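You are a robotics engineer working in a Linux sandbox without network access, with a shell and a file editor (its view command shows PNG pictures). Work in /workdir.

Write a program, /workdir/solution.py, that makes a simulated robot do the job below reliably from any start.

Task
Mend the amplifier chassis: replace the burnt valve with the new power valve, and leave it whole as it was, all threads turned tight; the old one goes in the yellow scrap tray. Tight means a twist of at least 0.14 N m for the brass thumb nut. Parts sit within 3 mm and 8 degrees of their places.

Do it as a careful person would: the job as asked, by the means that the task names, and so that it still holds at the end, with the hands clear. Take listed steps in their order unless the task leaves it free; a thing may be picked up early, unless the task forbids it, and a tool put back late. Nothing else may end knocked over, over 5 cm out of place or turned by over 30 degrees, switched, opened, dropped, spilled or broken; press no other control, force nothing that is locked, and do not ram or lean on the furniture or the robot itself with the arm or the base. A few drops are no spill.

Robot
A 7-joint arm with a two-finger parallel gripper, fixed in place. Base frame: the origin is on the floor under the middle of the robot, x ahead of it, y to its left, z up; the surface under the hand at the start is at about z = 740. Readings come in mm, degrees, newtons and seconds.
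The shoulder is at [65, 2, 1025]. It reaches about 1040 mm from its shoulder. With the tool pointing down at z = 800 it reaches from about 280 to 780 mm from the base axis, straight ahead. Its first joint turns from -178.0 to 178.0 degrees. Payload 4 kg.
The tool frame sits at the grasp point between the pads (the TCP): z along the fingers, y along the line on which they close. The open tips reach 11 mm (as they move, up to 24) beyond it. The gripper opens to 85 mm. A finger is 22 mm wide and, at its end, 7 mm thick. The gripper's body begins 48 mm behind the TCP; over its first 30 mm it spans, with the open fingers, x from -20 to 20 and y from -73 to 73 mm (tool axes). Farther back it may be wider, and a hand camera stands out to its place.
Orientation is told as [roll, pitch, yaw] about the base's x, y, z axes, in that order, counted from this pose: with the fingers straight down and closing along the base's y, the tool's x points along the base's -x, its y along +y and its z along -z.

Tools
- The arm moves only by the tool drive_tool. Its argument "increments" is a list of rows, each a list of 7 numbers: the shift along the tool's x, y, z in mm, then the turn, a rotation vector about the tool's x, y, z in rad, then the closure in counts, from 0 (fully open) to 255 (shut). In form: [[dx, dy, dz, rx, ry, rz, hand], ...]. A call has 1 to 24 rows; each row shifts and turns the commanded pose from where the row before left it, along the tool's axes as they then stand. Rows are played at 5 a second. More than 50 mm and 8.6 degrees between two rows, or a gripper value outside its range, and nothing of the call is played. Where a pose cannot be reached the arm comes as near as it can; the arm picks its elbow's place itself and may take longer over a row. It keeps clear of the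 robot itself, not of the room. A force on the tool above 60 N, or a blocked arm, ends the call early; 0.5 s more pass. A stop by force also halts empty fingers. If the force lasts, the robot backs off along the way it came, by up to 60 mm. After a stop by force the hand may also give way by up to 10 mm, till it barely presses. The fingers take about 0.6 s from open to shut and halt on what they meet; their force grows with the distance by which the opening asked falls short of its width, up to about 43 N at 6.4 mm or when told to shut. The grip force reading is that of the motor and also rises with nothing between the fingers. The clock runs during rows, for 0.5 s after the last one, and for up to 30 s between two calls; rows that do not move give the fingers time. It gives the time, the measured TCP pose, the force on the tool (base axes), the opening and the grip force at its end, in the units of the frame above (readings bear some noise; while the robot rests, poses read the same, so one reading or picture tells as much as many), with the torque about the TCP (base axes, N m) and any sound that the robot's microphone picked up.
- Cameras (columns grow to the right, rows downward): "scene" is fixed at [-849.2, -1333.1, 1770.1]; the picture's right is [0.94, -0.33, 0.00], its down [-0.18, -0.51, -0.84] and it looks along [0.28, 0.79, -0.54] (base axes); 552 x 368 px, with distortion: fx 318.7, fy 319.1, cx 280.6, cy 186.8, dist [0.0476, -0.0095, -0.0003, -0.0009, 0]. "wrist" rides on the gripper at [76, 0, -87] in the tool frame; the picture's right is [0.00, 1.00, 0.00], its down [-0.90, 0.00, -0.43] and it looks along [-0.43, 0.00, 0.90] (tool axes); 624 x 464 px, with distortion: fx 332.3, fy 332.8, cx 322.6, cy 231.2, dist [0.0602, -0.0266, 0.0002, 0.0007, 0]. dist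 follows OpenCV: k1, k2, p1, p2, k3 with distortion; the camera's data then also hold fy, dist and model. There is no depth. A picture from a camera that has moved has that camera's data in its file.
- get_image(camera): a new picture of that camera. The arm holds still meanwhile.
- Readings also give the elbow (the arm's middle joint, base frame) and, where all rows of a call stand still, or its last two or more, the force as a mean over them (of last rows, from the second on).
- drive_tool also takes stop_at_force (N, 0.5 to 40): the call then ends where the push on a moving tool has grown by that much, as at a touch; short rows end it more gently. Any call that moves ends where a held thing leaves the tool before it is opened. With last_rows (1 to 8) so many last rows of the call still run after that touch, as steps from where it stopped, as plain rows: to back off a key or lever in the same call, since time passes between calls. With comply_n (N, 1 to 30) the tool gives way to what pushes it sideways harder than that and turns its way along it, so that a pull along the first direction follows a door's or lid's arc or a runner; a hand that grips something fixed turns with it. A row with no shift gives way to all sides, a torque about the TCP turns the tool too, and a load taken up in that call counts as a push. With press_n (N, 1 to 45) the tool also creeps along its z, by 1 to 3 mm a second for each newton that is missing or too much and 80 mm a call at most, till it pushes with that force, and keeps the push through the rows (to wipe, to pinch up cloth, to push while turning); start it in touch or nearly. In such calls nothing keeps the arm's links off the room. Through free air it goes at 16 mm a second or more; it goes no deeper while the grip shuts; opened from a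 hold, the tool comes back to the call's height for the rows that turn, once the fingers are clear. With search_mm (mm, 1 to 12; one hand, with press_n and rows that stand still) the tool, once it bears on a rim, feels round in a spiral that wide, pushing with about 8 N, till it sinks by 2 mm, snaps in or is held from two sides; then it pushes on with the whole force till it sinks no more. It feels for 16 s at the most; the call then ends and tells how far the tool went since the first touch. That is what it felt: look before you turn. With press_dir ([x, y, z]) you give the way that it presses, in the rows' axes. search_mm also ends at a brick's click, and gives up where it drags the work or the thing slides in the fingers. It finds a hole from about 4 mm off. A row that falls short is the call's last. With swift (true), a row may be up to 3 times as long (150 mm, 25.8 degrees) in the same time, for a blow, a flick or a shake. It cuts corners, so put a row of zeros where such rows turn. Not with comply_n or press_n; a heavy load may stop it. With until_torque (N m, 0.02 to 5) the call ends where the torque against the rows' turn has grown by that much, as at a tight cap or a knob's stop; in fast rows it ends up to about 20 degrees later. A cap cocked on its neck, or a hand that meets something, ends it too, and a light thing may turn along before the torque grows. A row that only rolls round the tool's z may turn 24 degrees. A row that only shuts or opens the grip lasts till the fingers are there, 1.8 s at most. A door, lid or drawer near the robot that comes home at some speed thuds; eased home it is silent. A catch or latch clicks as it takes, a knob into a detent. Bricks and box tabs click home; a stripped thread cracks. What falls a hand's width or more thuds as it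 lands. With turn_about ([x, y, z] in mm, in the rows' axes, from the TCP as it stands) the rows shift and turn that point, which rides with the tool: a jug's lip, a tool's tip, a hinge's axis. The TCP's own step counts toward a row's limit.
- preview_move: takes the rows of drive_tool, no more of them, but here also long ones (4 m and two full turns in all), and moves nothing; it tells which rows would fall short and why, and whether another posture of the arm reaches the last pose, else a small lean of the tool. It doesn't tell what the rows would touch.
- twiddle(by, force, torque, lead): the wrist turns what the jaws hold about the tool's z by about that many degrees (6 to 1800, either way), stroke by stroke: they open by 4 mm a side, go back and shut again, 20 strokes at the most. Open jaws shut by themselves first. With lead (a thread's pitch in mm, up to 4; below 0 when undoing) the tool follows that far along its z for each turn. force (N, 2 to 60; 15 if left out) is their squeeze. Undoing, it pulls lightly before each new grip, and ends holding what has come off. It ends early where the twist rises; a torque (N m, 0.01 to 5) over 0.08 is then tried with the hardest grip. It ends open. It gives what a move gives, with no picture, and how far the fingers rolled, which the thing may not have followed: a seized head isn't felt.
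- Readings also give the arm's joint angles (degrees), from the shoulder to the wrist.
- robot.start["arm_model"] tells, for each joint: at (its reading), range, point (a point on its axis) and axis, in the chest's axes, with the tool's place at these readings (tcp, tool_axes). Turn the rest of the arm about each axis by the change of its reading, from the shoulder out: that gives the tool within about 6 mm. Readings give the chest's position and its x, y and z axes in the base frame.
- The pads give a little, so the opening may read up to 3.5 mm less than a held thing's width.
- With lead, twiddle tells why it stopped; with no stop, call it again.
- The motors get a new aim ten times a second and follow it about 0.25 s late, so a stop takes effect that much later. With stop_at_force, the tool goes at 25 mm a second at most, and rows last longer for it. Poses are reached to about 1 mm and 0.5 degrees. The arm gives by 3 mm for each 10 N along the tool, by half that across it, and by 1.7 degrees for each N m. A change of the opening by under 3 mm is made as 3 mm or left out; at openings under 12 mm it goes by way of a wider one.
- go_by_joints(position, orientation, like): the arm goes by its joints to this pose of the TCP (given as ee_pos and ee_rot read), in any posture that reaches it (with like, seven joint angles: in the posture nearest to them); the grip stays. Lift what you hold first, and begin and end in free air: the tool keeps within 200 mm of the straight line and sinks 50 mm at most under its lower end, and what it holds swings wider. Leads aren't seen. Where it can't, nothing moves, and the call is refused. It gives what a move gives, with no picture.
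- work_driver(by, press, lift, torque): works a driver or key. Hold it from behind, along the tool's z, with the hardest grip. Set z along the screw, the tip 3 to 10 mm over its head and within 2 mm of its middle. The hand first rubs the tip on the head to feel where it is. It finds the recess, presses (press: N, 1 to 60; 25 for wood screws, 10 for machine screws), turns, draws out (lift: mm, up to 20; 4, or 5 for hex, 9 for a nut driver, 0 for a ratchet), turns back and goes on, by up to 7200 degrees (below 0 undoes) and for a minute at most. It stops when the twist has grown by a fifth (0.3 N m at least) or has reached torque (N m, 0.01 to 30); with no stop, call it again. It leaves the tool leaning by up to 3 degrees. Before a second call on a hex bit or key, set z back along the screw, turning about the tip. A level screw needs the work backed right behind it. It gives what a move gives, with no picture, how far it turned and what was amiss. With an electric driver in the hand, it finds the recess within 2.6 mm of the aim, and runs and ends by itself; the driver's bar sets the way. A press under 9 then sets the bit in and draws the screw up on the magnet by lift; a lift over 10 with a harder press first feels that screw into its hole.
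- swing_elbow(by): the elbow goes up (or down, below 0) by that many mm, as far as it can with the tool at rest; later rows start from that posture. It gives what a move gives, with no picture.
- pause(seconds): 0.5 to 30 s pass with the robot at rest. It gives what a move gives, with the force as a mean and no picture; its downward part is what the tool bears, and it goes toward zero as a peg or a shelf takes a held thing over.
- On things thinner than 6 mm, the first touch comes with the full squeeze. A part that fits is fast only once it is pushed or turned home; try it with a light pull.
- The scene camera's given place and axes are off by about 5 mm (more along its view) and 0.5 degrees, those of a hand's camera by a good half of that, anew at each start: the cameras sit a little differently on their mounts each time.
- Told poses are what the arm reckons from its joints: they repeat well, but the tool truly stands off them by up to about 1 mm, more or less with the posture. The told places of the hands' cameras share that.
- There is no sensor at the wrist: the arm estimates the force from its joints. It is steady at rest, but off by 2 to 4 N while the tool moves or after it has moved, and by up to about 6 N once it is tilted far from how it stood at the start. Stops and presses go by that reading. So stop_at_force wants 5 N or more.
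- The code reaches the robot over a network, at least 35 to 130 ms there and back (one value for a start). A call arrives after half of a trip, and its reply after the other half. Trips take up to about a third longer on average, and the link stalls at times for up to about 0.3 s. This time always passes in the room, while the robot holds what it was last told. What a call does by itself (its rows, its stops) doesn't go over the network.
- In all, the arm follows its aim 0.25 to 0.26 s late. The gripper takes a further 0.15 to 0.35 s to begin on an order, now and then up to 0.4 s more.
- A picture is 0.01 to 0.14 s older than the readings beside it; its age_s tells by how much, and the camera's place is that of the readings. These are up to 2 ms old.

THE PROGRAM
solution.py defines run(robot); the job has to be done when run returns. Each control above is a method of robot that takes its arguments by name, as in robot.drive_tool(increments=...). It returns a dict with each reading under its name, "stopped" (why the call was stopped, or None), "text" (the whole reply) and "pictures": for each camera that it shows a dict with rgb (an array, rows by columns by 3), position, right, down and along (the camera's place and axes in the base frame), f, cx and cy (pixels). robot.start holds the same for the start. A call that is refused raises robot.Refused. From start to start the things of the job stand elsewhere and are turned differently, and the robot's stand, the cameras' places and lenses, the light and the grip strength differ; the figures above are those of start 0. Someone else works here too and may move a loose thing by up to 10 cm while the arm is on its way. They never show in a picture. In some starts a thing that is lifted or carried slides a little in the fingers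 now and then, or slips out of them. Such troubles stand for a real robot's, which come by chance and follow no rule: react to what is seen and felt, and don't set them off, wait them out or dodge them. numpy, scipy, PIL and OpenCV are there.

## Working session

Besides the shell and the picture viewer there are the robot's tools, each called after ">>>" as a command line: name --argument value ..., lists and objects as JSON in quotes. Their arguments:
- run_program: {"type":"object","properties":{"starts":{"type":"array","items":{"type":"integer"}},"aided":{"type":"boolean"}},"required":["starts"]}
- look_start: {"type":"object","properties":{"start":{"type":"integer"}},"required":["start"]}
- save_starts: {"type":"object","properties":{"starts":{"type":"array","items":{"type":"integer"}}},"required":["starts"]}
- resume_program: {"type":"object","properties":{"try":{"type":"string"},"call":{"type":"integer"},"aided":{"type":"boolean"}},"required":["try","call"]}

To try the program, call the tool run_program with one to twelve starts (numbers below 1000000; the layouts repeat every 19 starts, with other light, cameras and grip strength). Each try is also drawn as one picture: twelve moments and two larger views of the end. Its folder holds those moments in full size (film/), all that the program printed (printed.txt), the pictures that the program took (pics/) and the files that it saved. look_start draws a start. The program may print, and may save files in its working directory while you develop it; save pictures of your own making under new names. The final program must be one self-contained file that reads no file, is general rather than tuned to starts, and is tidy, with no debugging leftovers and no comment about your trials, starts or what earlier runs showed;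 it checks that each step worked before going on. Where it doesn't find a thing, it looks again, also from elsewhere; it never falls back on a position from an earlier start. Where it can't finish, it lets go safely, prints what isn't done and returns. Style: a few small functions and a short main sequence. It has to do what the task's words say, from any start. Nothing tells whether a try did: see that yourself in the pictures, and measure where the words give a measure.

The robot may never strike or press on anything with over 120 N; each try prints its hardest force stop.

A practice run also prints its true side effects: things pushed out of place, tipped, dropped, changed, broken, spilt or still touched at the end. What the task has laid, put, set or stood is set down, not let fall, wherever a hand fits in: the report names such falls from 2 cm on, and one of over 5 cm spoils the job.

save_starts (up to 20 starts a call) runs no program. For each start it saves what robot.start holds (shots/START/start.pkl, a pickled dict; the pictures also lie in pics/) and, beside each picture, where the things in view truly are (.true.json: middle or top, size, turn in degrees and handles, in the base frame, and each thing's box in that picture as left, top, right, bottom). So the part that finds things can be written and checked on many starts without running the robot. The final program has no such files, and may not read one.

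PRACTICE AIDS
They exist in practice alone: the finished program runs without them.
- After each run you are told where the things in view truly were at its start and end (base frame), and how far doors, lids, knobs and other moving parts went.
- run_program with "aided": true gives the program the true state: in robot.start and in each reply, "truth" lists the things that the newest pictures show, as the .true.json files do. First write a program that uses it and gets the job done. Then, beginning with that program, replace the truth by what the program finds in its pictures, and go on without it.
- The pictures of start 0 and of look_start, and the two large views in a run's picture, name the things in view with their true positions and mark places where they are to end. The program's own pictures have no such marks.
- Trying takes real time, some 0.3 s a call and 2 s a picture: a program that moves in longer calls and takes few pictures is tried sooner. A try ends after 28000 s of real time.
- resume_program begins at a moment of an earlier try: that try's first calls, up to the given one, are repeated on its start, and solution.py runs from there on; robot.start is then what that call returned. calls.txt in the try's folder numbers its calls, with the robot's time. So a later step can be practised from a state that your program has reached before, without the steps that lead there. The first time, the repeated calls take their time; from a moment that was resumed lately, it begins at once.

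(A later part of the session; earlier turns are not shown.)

View /workdir/pics/m0.png

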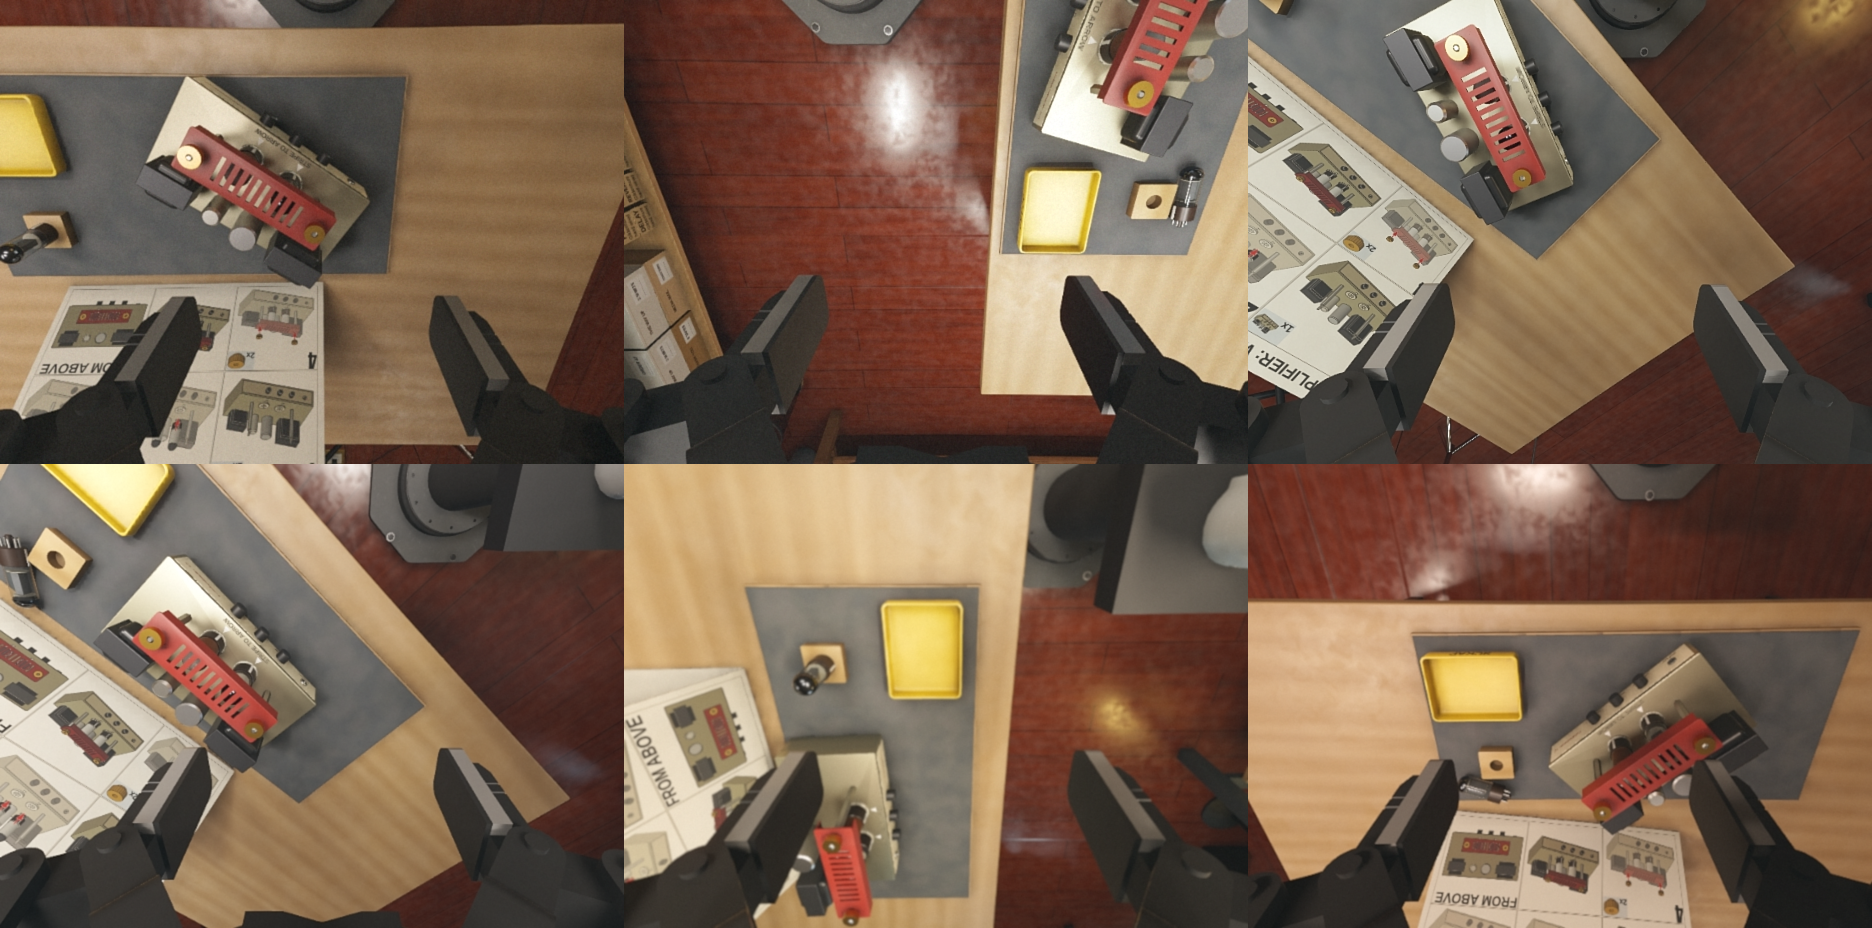

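View /workdir/pics/m6.png

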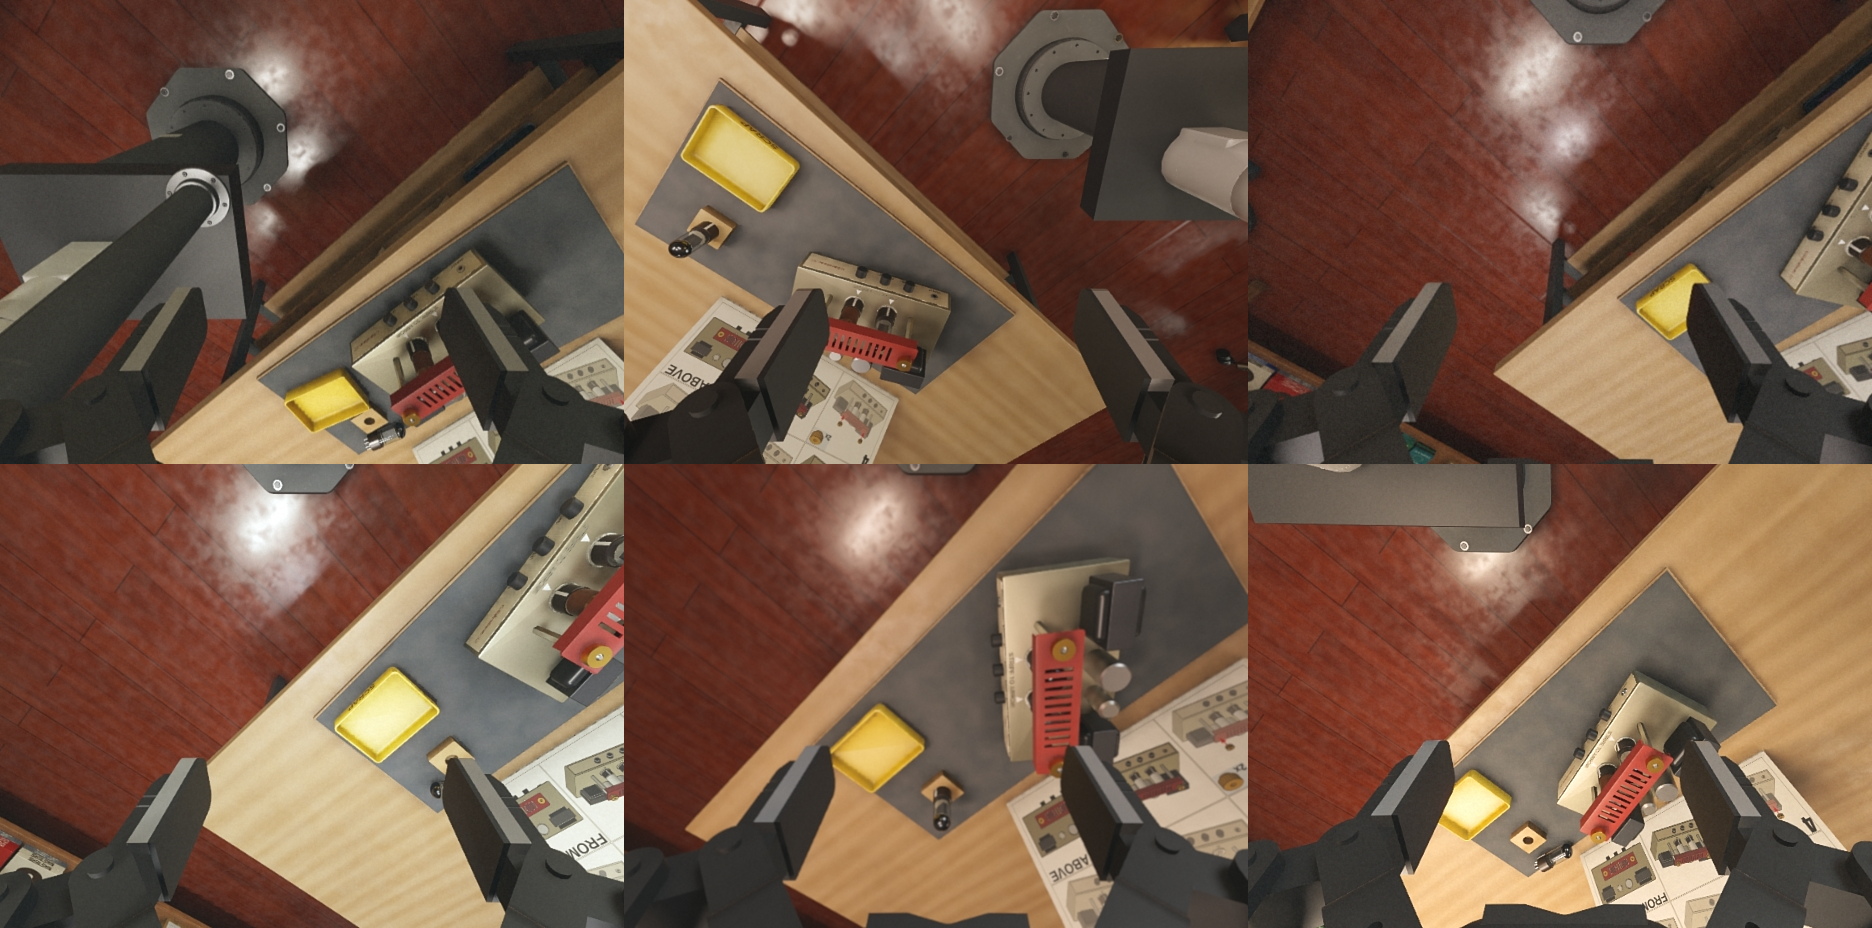

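View /workdir/pics/m12.png

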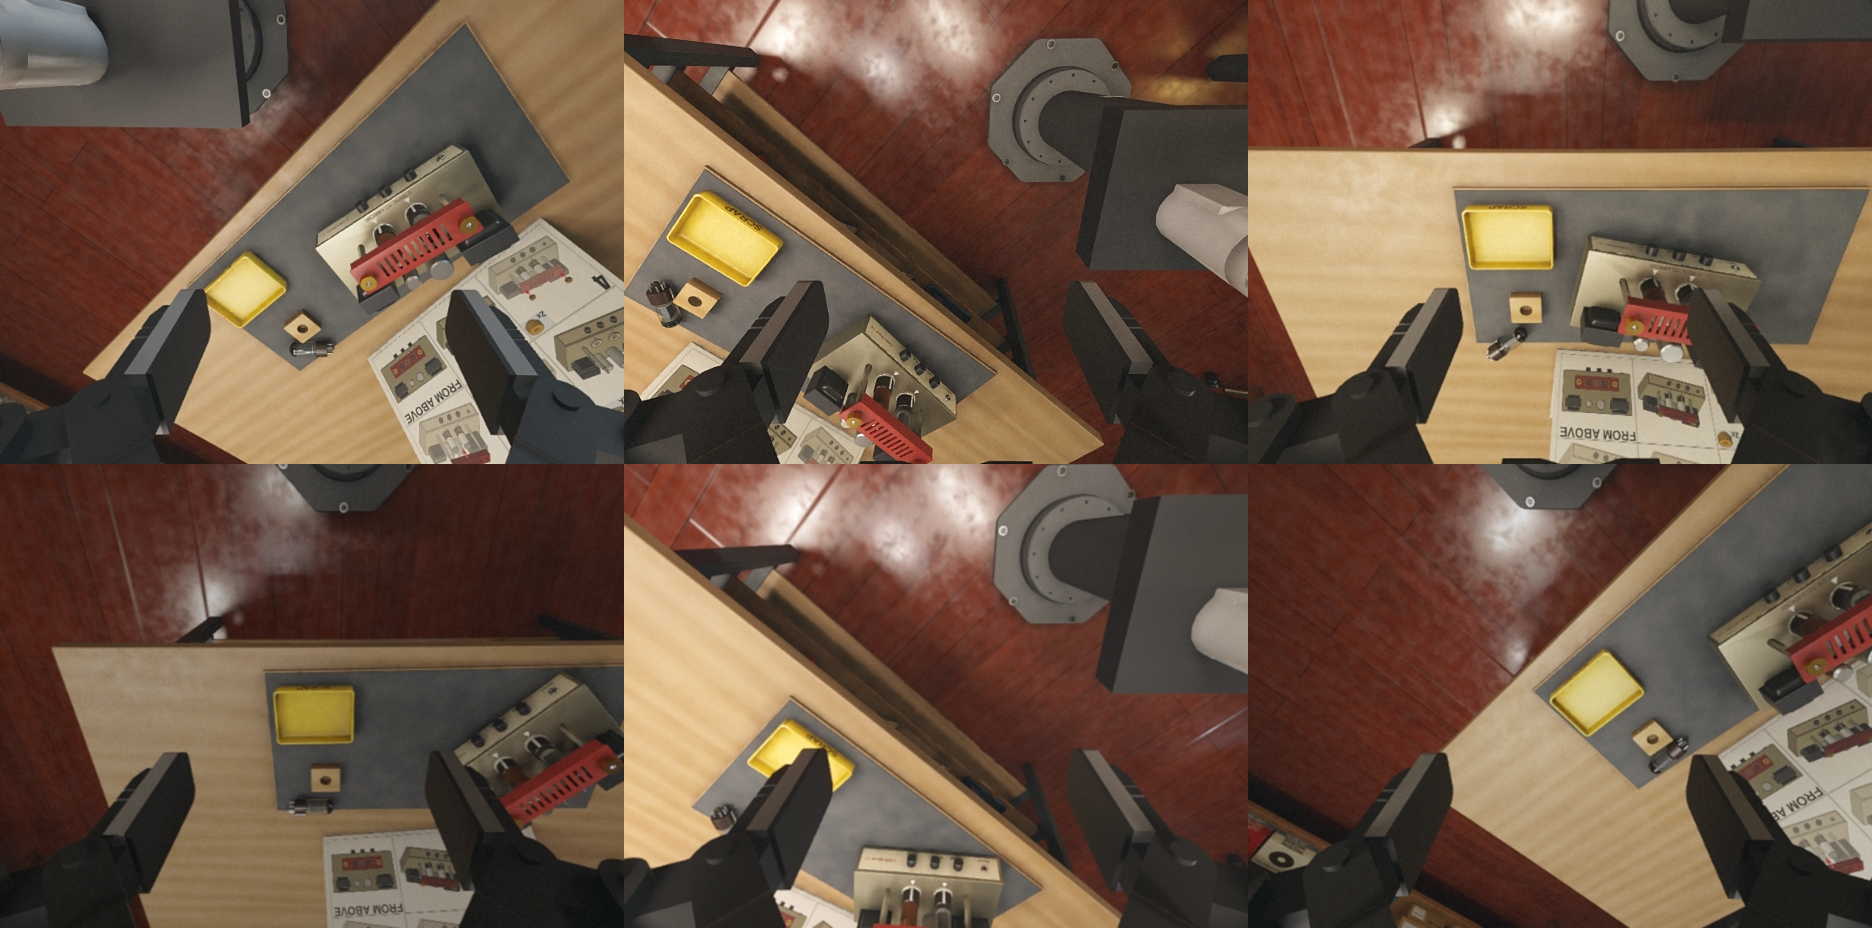

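```bash
cd /workdir; cat > lib.py <<'E'
import numpy as np, cv2
from scipy.spatial.transform import Rotation as Rot
R0=np.diag([-1.,1.,-1.])
CAM=np.array([76.,0,-87]); ALONG=np.array([-0.43,0,0.903])
def rot_of(rpy): return Rot.from_euler('xyz',rpy,degrees=True).as_matrix()@R0
def rpy_of(R): return Rot.from_matrix(R@R0).as_euler('xyz',degrees=True)
def down(yaw,pitch=0): return rot_of([0,pitch,yaw])
class Arm:
    def __init__(s,robot):
        s.r=robot; s.last=robot.start; s.hand=0
        s.sync()
    def sync(s):
        s.p=np.array(s.last['ee_pos'],float); s.R=rot_of(s.last['ee_rot'])
    def rows(s,p,R,step=45,turn=8):
        p=np.asarray(p,float)
        rv=Rot.from_matrix(s.R.T@R).as_rotvec()
        n=max(1,int(np.ceil(np.linalg.norm(p-s.p)/step)),int(np.ceil(np.degrees(np.linalg.norm(rv))/turn)))
        out=[];Rc=s.R
        for i in range(n):
            out.append([*(Rc.T@(p-s.p)/n),*(rv/n),s.hand]); Rc=Rc@Rot.from_rotvec(rv/n).as_matrix()
        return [[float(v) for v in r] for r in out]
    def go(s,p,R=None,step=45,turn=8,**kw):
        R=s.R if R is None else R
        rows=s.rows(p,R,step,turn)
        for i in range(0,len(rows),24):
            s.last=s.r.drive_tool(increments=rows[i:i+24],**kw)
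            if s.last['stopped']: break
        s.p=np.asarray(p,float); s.R=R
        if s.last['stopped']: s.sync()
        return s.last
    def look(s,target,dist,yaw,pitch=25.5):
        R=down(yaw,pitch)
        p=np.asarray(target,float)-R@(CAM+ALONG*dist)
        s.go(p,R)
        print(s.last['text'])
        return s.r.get_image(camera='wrist')
E
cat lib.py > solution.py; cat >> solution.py <<'E'
def run(robot):
    a=Arm(robot)
    print(robot.start.get('truth'))
    a.look([700,-150,780],330,0,0)
    a.look([700,-250,780],260,0,0)
    a.look([700,-50,780],260,0,0)
    r=a.look([408,-80,890],220,-35,25.5)
    print(r.keys(), r['text'])
    a.look([408,-80,850],220,-35,0)
    a.go(a.p+[0,0,100])
    a.look([510,-415,800],200,0,0)
E
```

```text
(no output)
```

>>> run_program --starts '[0]' --aided true

```text
start 0: the program ran to its end; ended at 15 s after 13 calls; force stops 0; side effects: none; picture: runs/002_start0/film.png
truly, at the start (base frame, mm): amplifier chassis middle [426.0, -92.0, 829.0], turned -125.0 degrees; red valve guard middle [408.0, -80.0, 885.0], turned -125.0 degrees; power valve middle [424.0, -57.0, 841.0], turned -125.0 degrees; power valve middle [510.0, -415.0, 798.0], turned -90.0 degrees; brass thumb nut middle [447.0, -22.0, 900.0], turned -125.0 degrees; brass thumb nut middle [368.0, -137.0, 900.0], turned -125.0 degrees; burnt valve middle [392.0, -103.0, 841.0], turned -125.0 degrees; yellow scrap tray inside top [375.0, -432.0, 754.0], turned -90.0 degrees; amplifier board middle [450.0, -210.0, 753.0], turned -90.0 degrees
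truly, at the end (base frame, mm): amplifier chassis middle [426.0, -92.0, 829.0], turned -125.0 degrees; power valve middle [510.0, -415.0, 798.0], turned -90.0 degrees; burnt valve middle [392.0, -103.0, 841.0], turned -125.0 degrees; yellow scrap tray inside top [375.0, -432.0, 754.0], turned -90.0 degrees; yellow scrap tray middle [375.0, -432.0, 762.0], turned -90.0 degrees; amplifier board middle [450.0, -210.0, 753.0], turned -90.0 degrees; amplifier leaflet middle [714.0, -222.0, 873.0], turned -90.0 degrees; ukulele neck middle [483.0, -212.0, 493.0], turned -90.0 degrees
24.9]
chest axes: [[1.0, 0.0, 0.0], [0.0, 1.0, 0.0], [0.0, 0.0, 1.0]]
time_s: 4.2
ee_pos: [661.5, -243.7, 931.3]
ee_rot: [0.1, 0.0, -0.5]
contact_force: [0.9, 0.3, -0.1]
torque: [-0.15, 0.19, 0.04]
gripper_width: 85.3
grip_force: 0.1
joint angles: [137.5, -76.0, 77.1, 45.0, 88.8, 108.9, 175.2]
elbow: [367.0, -266.8, 1133.0]
out of reach, approached as far as the arm can: row 3 (row 3: joint 7 at its end (1 is at the shoulder); short by 7.0 mm and 0.0 degrees)
joints allow a turn about the tool's z of: [350.0, 0.0]
chest position: [0.2, -0.0, 1024.9]
chest axes: [[1.0, 0.0, 0.0], [0.0, 1.0, 0.0], [0.0, 0.0, 1.0]]
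time_s: 6.6
ee_pos: [663.0, -44.6, 931.7]
ee_rot: [0.1, 0.0, -0.3]
contact_force: [0.5, -0.2, -0.8]
torque: [-0.12, 0.03, -0.04]
gripper_width: 85.3
grip_force: 0.1
joint angles: [147.9, -72.2, 83.7, 60.5, 77.2, 103.9, 148.7]
elbow: [404.0, -203.1, 1159.1]
joints allow a turn about the tool's z of: [360.0, -20.0]
chest position: [0.2, -0.0, 1024.9]
chest axes: [[1.0, 0.0, 0.0], [0.0, 1.0, 0.0], [0.0, 0.0, 1.0]]
time_s: 8.6
ee_pos: [431.7, -91.9, 1001.9]
ee_rot: [0.1, 25.1, -35.3]
contact_force: [0.7, 2.2, -0.8]
torque: [-0.38, 0.27, 0.05]
gripper_width: 85.3
grip_force: 0.1
joint angles: [121.3, -59.5, 88.2, 81.2, 37.3, 107.8, 115.3]
elbow: [256.9, -301.0, 1244.1]
joints allow a turn about the tool's z of: [340.0, -70.0]
chest position: [0.2, -0.0, 1024.9]
chest axes: [[1.0, -0.0001, 0.0], [0.0001, 1.0, 0.0], [0.0, 0.0, 1.0]]
dict_keys(['stopped', 'text', 'taken', 'truth', 'pictures']) taken
time_s: 10.8
ee_pos: [391.4, -61.5, 964.7]
ee_rot: [0.3, 0.2, -35.2]
contact_force: [-0.3, 0.0, -1.6]
torque: [-0.09, -0.19, -0.14]
gripper_width: 85.3
grip_force: 0.0
joint angles: [109.6, -47.7, 78.6, 113.6, 46.7, 81.9, 100.3]
elbow: [172.9, -285.9, 1313.0]
joints allow a turn about the tool's z of: [330.0, -100.0]
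chest position: [0.2, -0.0, 1024.9]
chest axes: [[1.0, 0.0, 0.0], [0.0, 1.0, 0.0], [0.0, 0.0, 1.0]]
time_s: 15.1
ee_pos: [488.4, -382.8, 908.1]
ee_rot: [0.1, 0.1, -2.9]
contact_force: [0.3, 0.1, -1.4]
torque: [-0.17, 0.05, -0.05]
gripper_width: 85.3
grip_force: 0.1
joint angles: [109.8, -84.4, 63.9, 71.0, 93.1, 116.6, 175.7]
elbow: [209.8, -390.0, 1071.1]
out of reach, approached as far as the arm can: row 9 (row 9: joint 6, 7 at its end (1 is at the shoulder); short by 29.0 mm and 3.0 degrees)
joints allow a turn about the tool's z of: [350.0, 0.0]
chest position: [0.2, -0.0, 1024.9]
chest axes: [[1.0, 0.0, 0.0], [0.0, 1.0, 0.0], [0.0, 0.0, 1.0]]
```

```bash
cd /workdir; ls -R runs/002_start0; cat runs/002_start0/calls.txt; head -30 runs/002_start0/printed.txt
cat > mont.py <<'E'
import sys
from PIL import Image
out=sys.argv[1]; cols=int(sys.argv[2]); sc=float(sys.argv[3])
ims=[Image.open(f).convert('RGB') for f in sys.argv[4:]]
w=int(max(i.width for i in ims)*sc);h=int(max(i.height for i in ims)*sc)
W=Image.new('RGB',(w*cols,h*((len(ims)+cols-1)//cols)))
for j,im in enumerate(ims): W.paste(im.resize((int(im.width*sc),int(im.height*sc)),Image.BICUBIC),(j%cols*w,j//cols*h))
W.save(out)
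E
python3 mont.py pics/a.png 3 1 runs/002_start0/pics/*wrist.png
```

```text
runs/002_start0:
calls.txt
film
film.png
pics
printed.txt
solution.py

runs/002_start0/film:
00_0s.png
01_0s.png
02_7s.png
03_7s.png
04_7s.png
05_7s.png
06_12s.png
07_12s.png
08_12s.png
09_12s.png
10_15s.png
11_15s.png

runs/002_start0/pics:
000_scene.json
000_scene.png
000_wrist.json
000_wrist.png
002_wrist.json
002_wrist.png
004_wrist.json
004_wrist.png
007_wrist.json
007_wrist.png
009_wrist.json
009_wrist.png
011_wrist.json
011_wrist.png
015_wrist.json
015_wrist.png
1 2.2 s drive_tool
2 2.2 s get_image
3 4.2 s drive_tool
4 4.3 s get_image
5 6.6 s drive_tool
6 6.7 s get_image
7 8.6 s drive_tool
8 8.7 s get_image
9 10.8 s drive_tool
10 10.9 s get_image
11 12.0 s drive_tool
12 15.1 s drive_tool
13 15.2 s get_image
[{'name': 'amplifier chassis', 'centre': [426.0, -92.0, 829.0], 'size': [260.0, 155.0, 158.0], 'yaw': -125.0, 'tilt': 0, 'foot_top_z': [750.0, 908.0]}, {'name': 'red valve guard', 'centre': [408.0, -80.0, 885.0], 'size': [168.0, 46.0, 17.0], 'yaw': -125.0, 'tilt': 0, 'foot_top_z': [876.0, 893.0]}, {'name': 'power valve', 'centre': [424.0, -57.0, 841.0], 'size': [31.0, 31.0, 90.0], 'yaw': -125.0, 'tilt': 0, 'foot_top_z': [796.0, 886.0]}, {'name': 'power valve', 'centre': [510.0, -415.0, 798.0], 'size': [31.0, 31.0, 90.0], 'yaw': -90.0, 'tilt': 0, 'foot_top_z': [753.0, 843.0]}, {'name': 'brass thumb nut', 'centre': [447.0, -22.0, 900.0], 'size': [22.0, 22.0, 13.0], 'yaw': -125.0, 'tilt': 0, 'foot_top_z': [893.0, 906.0]}, {'name': 'brass thumb nut', 'centre': [368.0, -137.0, 900.0], 'size': [22.0, 22.0, 13.0], 'yaw': -125.0, 'tilt': 0, 'foot_top_z': [893.0, 906.0]}, {'name': 'burnt valve', 'centre': [392.0, -103.0, 841.0], 'size': [31.0, 31.0, 90.0], 'yaw': -125.0, 'tilt': 0, 'foot_top_z':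 [796.0, 886.0]}, {'name': 'yellow scrap tray inside', 'top': [375.0, -432.0, 754.0], 'size': [122.0, 92.0], 'yaw': -90.0}, {'name': 'amplifier board', 'centre': [450.0, -210.0, 753.0], 'size': [610.0, 300.0, 27.0], 'yaw': -90.0, 'tilt': 0, 'foot_top_z': [740.0, 767.0]}]
time_s: 2.2
ee_pos: [633.7, -149.4, 991.0]
ee_rot: [0.2, 0.3, 0.1]
contact_force: [0.9, 0.1, -1.0]
torque: [-0.21, 0.04, -0.13]
gripper_width: 85.3
grip_force: 0.1
joint angles: [138.1, -60.6, 97.1, 56.1, 61.4, 100.9, 165.0]
elbow: [338.9, -233.0, 1236.9]
joints allow a turn about the tool's z of: [360.0, -10.0]
chest position: [0.2, -0.0, 1024.9]
chest axes: [[1.0, 0.0, 0.0], [0.0, 1.0, 0.0], [0.0, 0.0, 1.0]]
time_s: 4.2
ee_pos: [661.5, -243.7, 931.3]
ee_rot: [0.1, 0.0, -0.5]
contact_force: [0.9, 0.3, -0.1]
torque: [-0.15, 0.19, 0.04]
gripper_width: 85.3
grip_force: 0.1
joint angles: [137.5, -76.0, 77.1, 45.0, 88.8, 108.9, 175.2]
elbow: [367.0, -266.8, 1133.0]
out of reach, approached as far as the arm can: row 3 (row 3: joint 7 at its end (1 is at the shoulder); short by 7.0 mm and 0.0 degrees)
joints allow a turn about the tool's z of: [350.0, 0.0]
chest position: [0.2, -0.0, 1024.9]
chest axes: [[1.0, 0.0, 0.0], [0.0, 1.0, 0.0], [0.0, 0.0, 1.0]]
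time_s: 6.6
ee_pos: [663.0, -44.6, 931.7]
ee_rot: [0.1, 0.0, -0.3]
contact_force: [0.5, -0.2, -0.8]
```

View /workdir/pics/a.png

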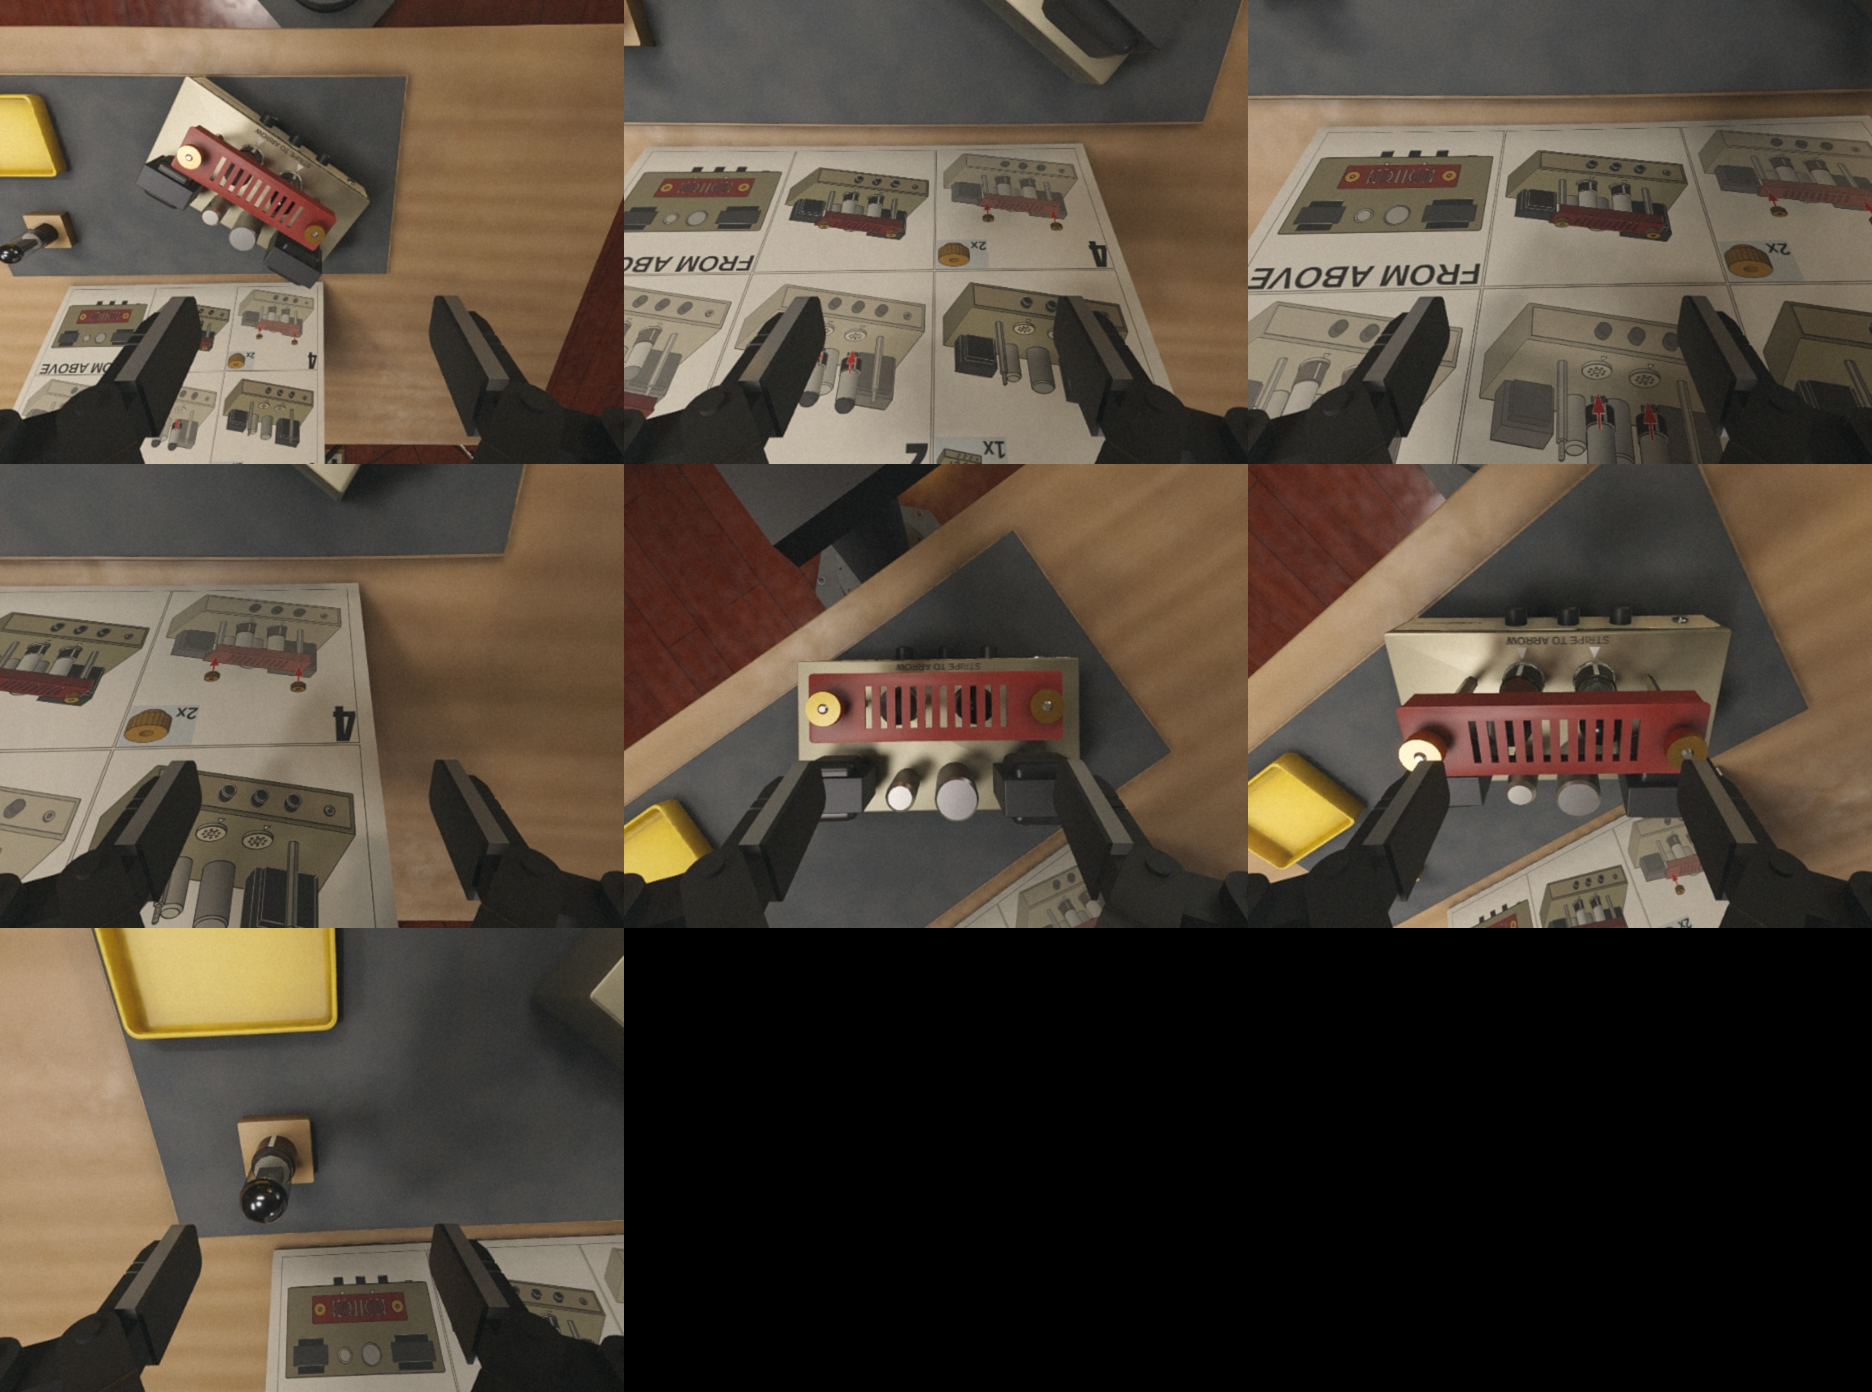

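View /workdir/runs/002_start0/film.png

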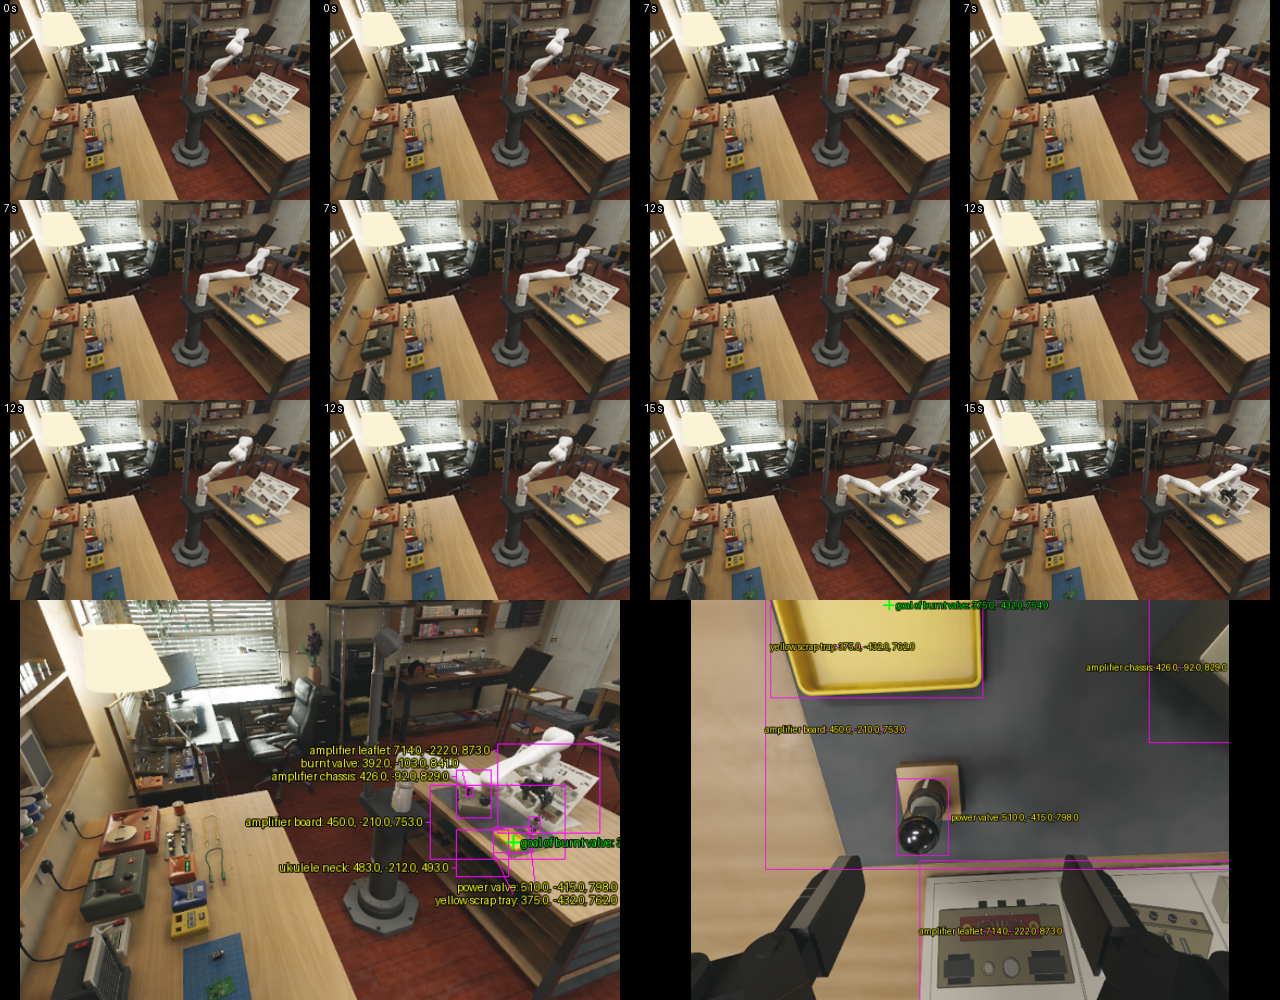

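```bash
cd /workdir; cat > kin.py <<'E'
import numpy as np, pickle
from scipy.spatial.transform import Rotation as Rot
np.set_printoptions(precision=1,suppress=True,linewidth=150)
def fk(m,q):
    R=np.eye(3);t=np.zeros(3);P=[];A=[]
    for a,p,d in zip(m['axis'],m['point'],np.radians(np.array(q)-m['at'])):
        a=np.array(a);p=np.array(p);P.append(R@p+t);A.append(R@a)
        S=Rot.from_rotvec(a/np.linalg.norm(a)*d).as_matrix()
        t=t+R@(p-S@p);R=R@S
    return R@m['tcp']+t,R@np.array(m['tool_axes']).T,np.array(P),np.array(A)
if __name__=='__main__':
    for i in (0,1,6):
        s=pickle.load(open(f'shots/{i}/start.pkl','rb'));m=s['arm_model']
        p,R,P,A=fk(m,[0]*7);print(p,R,P,A,sep='\n')
        p,R,P,A=fk(m,[109.8, -84.4, 63.9, 71.0, 93.1, 116.6, 175.7]);print(p+s['chest position'])
E
python3 kin.py
```

```text
[  60.     1.3 1044.6]
[[-1.  0. -0.]
 [-0. -1. -0.]
 [-0. -0.  1.]]
[[  60.     0.  -128.4]
 [  60.    -5.4    0. ]
 [  60.   -11.8  210.3]
 [  59.9   -5.3  420.7]
 [  59.9    0.9  629.2]
 [  59.9    1.1  735.1]
 [  59.9    1.3  902.6]]
[[ 0.  0.  1.]
 [-0.  1.  0.]
 [ 0.  0. -1.]
 [-0.  1. -0.]
 [ 0.  0. -1.]
 [-0.  1. -0.]
 [ 0.  0. -1.]]
[ 488.  -383.3  908. ]
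[  60.1    1.3 1044.6]
[[-1. -0.  0.]
 [ 0. -1. -0.]
 [ 0. -0.  1.]]
[[  60.     0.  -128.4]
 [  60.    -5.4   -0. ]
 [  60.   -11.7  210.4]
 [  60.    -5.3  420.7]
 [  60.     1.   629.2]
 [  60.1    1.2  735.1]
 [  60.1    1.3  902.5]]
[[ 0.  0.  1.]
 [-0.  1.  0.]
 [-0.  0. -1.]
 [-0.  1. -0.]
 [-0. -0. -1.]
 [-0.  1.  0.]
 [-0.  0. -1.]]
[ 488.  -383.3  907.7]
[  60.     1.3 1044.5]
[[-1. -0.  0.]
 [ 0. -1. -0.]
 [ 0. -0.  1.]]
[[  60.     0.  -128.4]
 [  60.    -5.4    0. ]
 [  60.   -11.8  210.4]
 [  60.1   -5.4  420.7]
 [  60.     1.   629.1]
 [  60.     1.1  735. ]
 [  60.1    1.3  902.5]]
[[ 0.  0.  1.]
 [-0.  1.  0.]
 [ 0.  0. -1.]
 [-0.  1.  0.]
 [ 0.  0. -1.]
 [ 0.  1.  0.]
 [-0.  0. -1.]]
[ 487.8 -383.3  907.8]
```

```bash
cd /workdir; cat > lib.py <<'E'
import numpy as np, cv2, pickle
from scipy.spatial.transform import Rotation as Rot
np.set_printoptions(precision=2,suppress=True,linewidth=150)
R0=np.diag([-1.,1.,-1.])
CAM=np.array([76.,0,-87]); ALONG=np.array([-0.43,0,0.903])
SH=np.array([60.,0,1025]); L1,L2,L3=420.7,314.4,309.5
LIM=np.array([[-175,175],[-126,126],[-175,175],[2,145],[-175,175],[-117,117],[-175,175]])
def rot_of(rpy): return Rot.from_euler('xyz',rpy,degrees=True).as_matrix()@R0
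def rpy_of(R): return Rot.from_matrix(R@R0).as_euler('xyz',degrees=True)
def down(yaw,pitch=0): return rot_of([0,pitch,yaw])
def Rz(a): c,s=np.cos(a),np.sin(a); return np.array([[c,-s,0],[s,c,0],[0,0,1]])
def Ry(a): c,s=np.cos(a),np.sin(a); return np.array([[c,0,s],[0,1,0],[-s,0,c]])
def wrap(a): return (a+180)%360-180
def ik(p,R,swing):
    w=np.asarray(p)-L3*R[:,2]-SH; d=np.linalg.norm(w)
    if d>L1+L2-3: return None
    u=w/d; up=np.array([0,0,1.])-u[2]*u; up/=np.linalg.norm(up)
    a=(L1**2-L2**2+d*d)/(2*d); h=np.sqrt(max(L1**2-a*a,0)); s=np.radians(swing)
    e=a*u+h*(np.cos(s)*up+np.sin(s)*np.cross(u,up))
    q1=np.arctan2(e[1],e[0]); q2=np.arccos(e[2]/L1)
    A=Rz(q1)@Ry(q2); f=A.T@(w-e)/L2
    q3=-np.arctan2(f[1],f[0]); q4=np.arccos(np.clip(f[2],-1,1))
    M=(A@Rz(-q3)@Ry(q4)).T@R@np.diag([-1,-1,1.])
    q5=-np.arctan2(M[1,2],M[0,2]); q6=np.arccos(np.clip(M[2,2],-1,1)); q7=-np.arctan2(M[2,1],-M[2,0])
    return np.degrees([q1,q2,q3,q4,q5,q6,q7])
def margin(q): return -99 if q is None else np.minimum(q-LIM[:,0],LIM[:,1]-q).min()
def posture(p,R):
    best=None
    for s in range(-50,51,10):
        q=ik(p,R,s)
        if q is None: return None
        c=min(margin(q),25)-abs(s)*0.15
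        if best is None or c>best[0]: best=(c,q)
    return best[1]
class Arm:
    def __init__(s,robot):
        s.r=robot; s.last=robot.start; s.hand=0; s.n=0
        s.sync()
    def sync(s):
        s.p=np.array(s.last['ee_pos'],float); s.R=rot_of(s.last['ee_rot'])
    def rows(s,p,R,step=45,turn=8):
        p=np.asarray(p,float)
        rv=Rot.from_matrix(s.R.T@R).as_rotvec()
        n=max(1,int(np.ceil(np.linalg.norm(p-s.p)/step)),int(np.ceil(np.degrees(np.linalg.norm(rv))/turn)))
        out=[];Rc=s.R
        for i in range(n):
            out.append([*(Rc.T@(p-s.p)/n),*(rv/n),s.hand]); Rc=Rc@Rot.from_rotvec(rv/n).as_matrix()
        return [[float(v) for v in r] for r in out]
    def go(s,p,R=None,step=45,turn=8,**kw):
        R=s.R if R is None else R
        rows=s.rows(p,R,step,turn)
        for i in range(0,len(rows),24):
            s.last=s.r.drive_tool(increments=rows[i:i+24],**kw)
            if s.last['stopped']: break
        s.p=np.asarray(p,float); s.R=R
        if s.last['stopped']: s.sync()
        return s.last
    def grip(s,h,n=1):
        s.hand=h; s.last=s.r.drive_tool(increments=[[0,0,0,0,0,0,h]]*n); return s.last
    def jump(s,p,R):
        q=posture(p,R)
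        s.last=s.r.go_by_joints(position=[float(v) for v in p],orientation=[float(v) for v in rpy_of(R)],like=[float(v) for v in q])
        s.p=np.asarray(p,float); s.R=R
        return s.last
    def show(s,tag=''):
        r=s.last
        print(tag,'t',r['time_s'],'p',r['ee_pos'],r['ee_rot'],'F',r['contact_force'],'T',r['torque'],'w',r['gripper_width'],r['grip_force'],'q',r['joint angles'],'STOP' if r['stopped'] else '',r['stopped'] or '')
        keys=('time_s','ee_pos','ee_rot','contact_force','torque','gripper_width','grip_force','joint angles','elbow','chest','joints allow')
        for l in r['text'].split('\n'):
            if not l.startswith(keys): print('     |',l)
    def snap(s):
        r=s.r.get_image(camera='wrist'); s.truth=r.get('truth')
        pickle.dump((s.last['ee_pos'],s.last['ee_rot'],r['pictures']['wrist'],r.get('truth')),open(f'v{s.n:02d}.pkl','wb')); s.n+=1
        return r['pictures']['wrist']
    def look(s,target,dist,yaw,pitch=25.5,jump=False):
        R=down(yaw,pitch)
        p=np.asarray(target,float)-R@(CAM+ALONG*dist)
        s.jump(p,R) if jump else s.go(p,R)
        s.show('look')
        return s.snap()
E
cat lib.py > solution.py; cat >> solution.py <<'E'
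def run(robot):
    a=Arm(robot)
    print(robot.start.keys())
    a.look([714,-222,873],420,-15,-25,True)
    a.look([408,-80,850],300,-35,-25,True)
    a.look([408,-80,850],200,-35,-25)
    a.look([408,-80,850],200,-35,-45)
    a.look([368,-137,900],150,-35,-45)
    a.look([408,-80,850],300,-35,-25)
    a.look([408,-80,850],300,-100,0,True)
    a.look([368,-137,900],150,-100,0)
    a.look([368,-137,900],300,-100,0)
    a.look([510,-415,800],300,-60,-25,True)
    a.look([510,-415,790],165,-60,-25)
    a.look([510,-415,790],165,-60,-45)
E
```

```text
(no output)
```

>>> run_program --starts '[0]' --aided true

```text
start 0: the program ran to its end; ended at 51 s after 24 calls; force stops 0; side effects: none; picture: runs/003_start0/film.png
truly, at the start (base frame, mm): amplifier chassis middle [426.0, -92.0, 829.0], turned -125.0 degrees; red valve guard middle [408.0, -80.0, 885.0], turned -125.0 degrees; power valve middle [424.0, -57.0, 841.0], turned -125.0 degrees; power valve middle [510.0, -415.0, 798.0], turned -90.0 degrees; brass thumb nut middle [447.0, -22.0, 900.0], turned -125.0 degrees; brass thumb nut middle [368.0, -137.0, 900.0], turned -125.0 degrees; burnt valve middle [392.0, -103.0, 841.0], turned -125.0 degrees; yellow scrap tray inside top [375.0, -432.0, 754.0], turned -90.0 degrees; amplifier board middle [450.0, -210.0, 753.0], turned -90.0 degrees
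truly, at the end (base frame, mm): amplifier chassis middle [426.0, -92.0, 829.0], turned -125.0 degrees; red valve guard middle [408.0, -80.0, 885.0], turned -125.0 degrees; power valve middle [510.0, -415.0, 798.0], turned -90.0 degrees; burnt valve middle [392.0, -103.0, 841.0], turned -125.0 degrees; yellow scrap tray inside top [375.0, -432.0, 754.0], turned -90.0 degrees; yellow scrap tray middle [375.0, -432.0, 762.0], turned -90.0 degrees; amplifier board middle [450.0, -210.0, 753.0], turned -90.0 degrees; amplifier leaflet middle [714.0, -222.0, 873.0], turned -90.0 degrees; ukulele neck middle [483.0, -212.0, 493.0], turned -90.0 degrees; ukulele board middle [578.0, -210.0, 479.0], turned -90.0 degrees
dict_keys(['stopped', 'text', 'time_s', 'ee_pos', 'ee_rot', 'contact_force', 'torque', 'gripper_width', 'grip_force', 'joint angles', 'elbow', 'chest position', 'chest axes', 'truth', 'pictures', 'arm_model'])
look t 15.4 p [502.9, -165.0, 1093.9] [-0.2, -25.0, -14.8] F [0.3, -0.2, -1.7] T [-0.02, -0.05, -0.14] w 85.3 0.1 q [44.6, 11.1, 80.5, 99.6, -22.4, 56.0, -152.5]  
look t 28.6 p [305.4, -8.0, 994.3] [-0.2, -24.9, -35.0] F [0.5, -0.3, -1.1] T [-0.09, -0.2, -0.05] w 85.3 0.1 q [-120.3, 18.0, -150.5, 135.1, 38.7, 56.4, 93.5]  
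look t 30.3 p [368.0, -51.6, 930.6] [-0.2, -24.8, -35.0] F [1.4, -0.1, -0.9] T [-0.21, 0.16, -0.08] w 85.3 0.0 q [-125.6, -0.4, -126.3, 137.8, 34.3, 25.4, 115.1]  
look t 32.0 p [361.0, -47.2, 922.8] [-0.1, -32.0, -35.2] F [0.5, -1.3, -1.0] T [0.01, -0.12, -0.08] w 85.3 0.0 q [-120.1, -1.0, -128.5, 145.0, 65.0, 23.0, 77.6]  
     | out of reach, approached as far as the arm can: row 2 (row 2: joint 4 at its end (1 is at the shoulder); short by 11.0 mm and 6.0 degrees)
look t 33.2 p [363.7, -135.5, 944.4] [0.2, -31.7, -35.5] F [0.3, -0.1, -0.4] T [-0.13, -0.11, -0.16] w 85.3 0.0 q [-127.1, 6.5, -113.6, 141.7, 58.6, 19.3, 106.9]  
look t 34.7 p [334.6, -29.5, 1018.2] [0.0, -12.1, -35.3] F [1.1, -1.4, -1.9] T [0.1, -0.11, 0.0] w 85.3 0.0 q [-112.8, 15.1, -125.4, 120.5, 24.2, 62.2, 121.8]  
look t 41.0 p [417.1, -28.0, 1034.0] [-0.3, -0.1, -99.7] F [0.3, -0.3, -1.3] T [-0.05, 0.03, -0.06] w 85.3 0.1 q [-6.0, 8.4, -1.7, 99.7, 0.3, 72.2, 84.6]  
look t 42.5 p [365.3, -148.6, 948.0] [0.0, 0.3, -100.2] F [0.7, -0.5, 0.0] T [0.06, 0.16, -0.05] w 85.3 0.0 q [-21.5, 11.2, 5.9, 113.8, -1.8, 55.1, 108.1]  
look t 43.9 p [377.5, -84.9, 1083.7] [0.1, -0.1, -100.2] F [-0.2, 0.4, -1.6] T [-0.14, -0.09, -0.01] w 85.3 0.0 q [-13.7, 2.4, 1.5, 97.1, 0.0, 80.4, 95.1]  
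look t 47.3 p [447.0, -306.2, 944.2] [0.2, -24.9, -60.4] F [0.6, -0.1, -0.8] T [-0.24, 0.04, -0.1] w 85.3 0.0 q [-32.4, 18.4, -1.5, 110.9, 24.2, 30.9, 132.0]  
look t 48.9 p [498.9, -396.4, 847.8] [0.0, -25.1, -59.9] F [0.1, -0.3, -1.3] T [-0.23, -0.15, 0.01] w 85.3 0.1 q [-37.4, 37.3, -0.2, 100.0, 26.8, 21.3, 134.2]  
look t 50.5 p [490.1, -380.1, 837.8] [0.2, -44.8, -59.9] F [0.9, -0.6, -2.2] T [-0.24, -0.23, -0.17] w 85.3 0.1 q [0.2, 46.5, 45.6, 122.0, 20.0, -19.6, 122.2]
```

```bash
cd /workdir; ls runs/003_start0; python3 mont.py pics/a.png 3 1 $(ls runs/003_start0/pics/*wrist.png | tail -12)
```

```text
calls.txt
film
film.png
pics
printed.txt
solution.py
v00.pkl
v01.pkl
v02.pkl
v03.pkl
v04.pkl
v05.pkl
v06.pkl
v07.pkl
v08.pkl
v09.pkl
v10.pkl
v11.pkl
```

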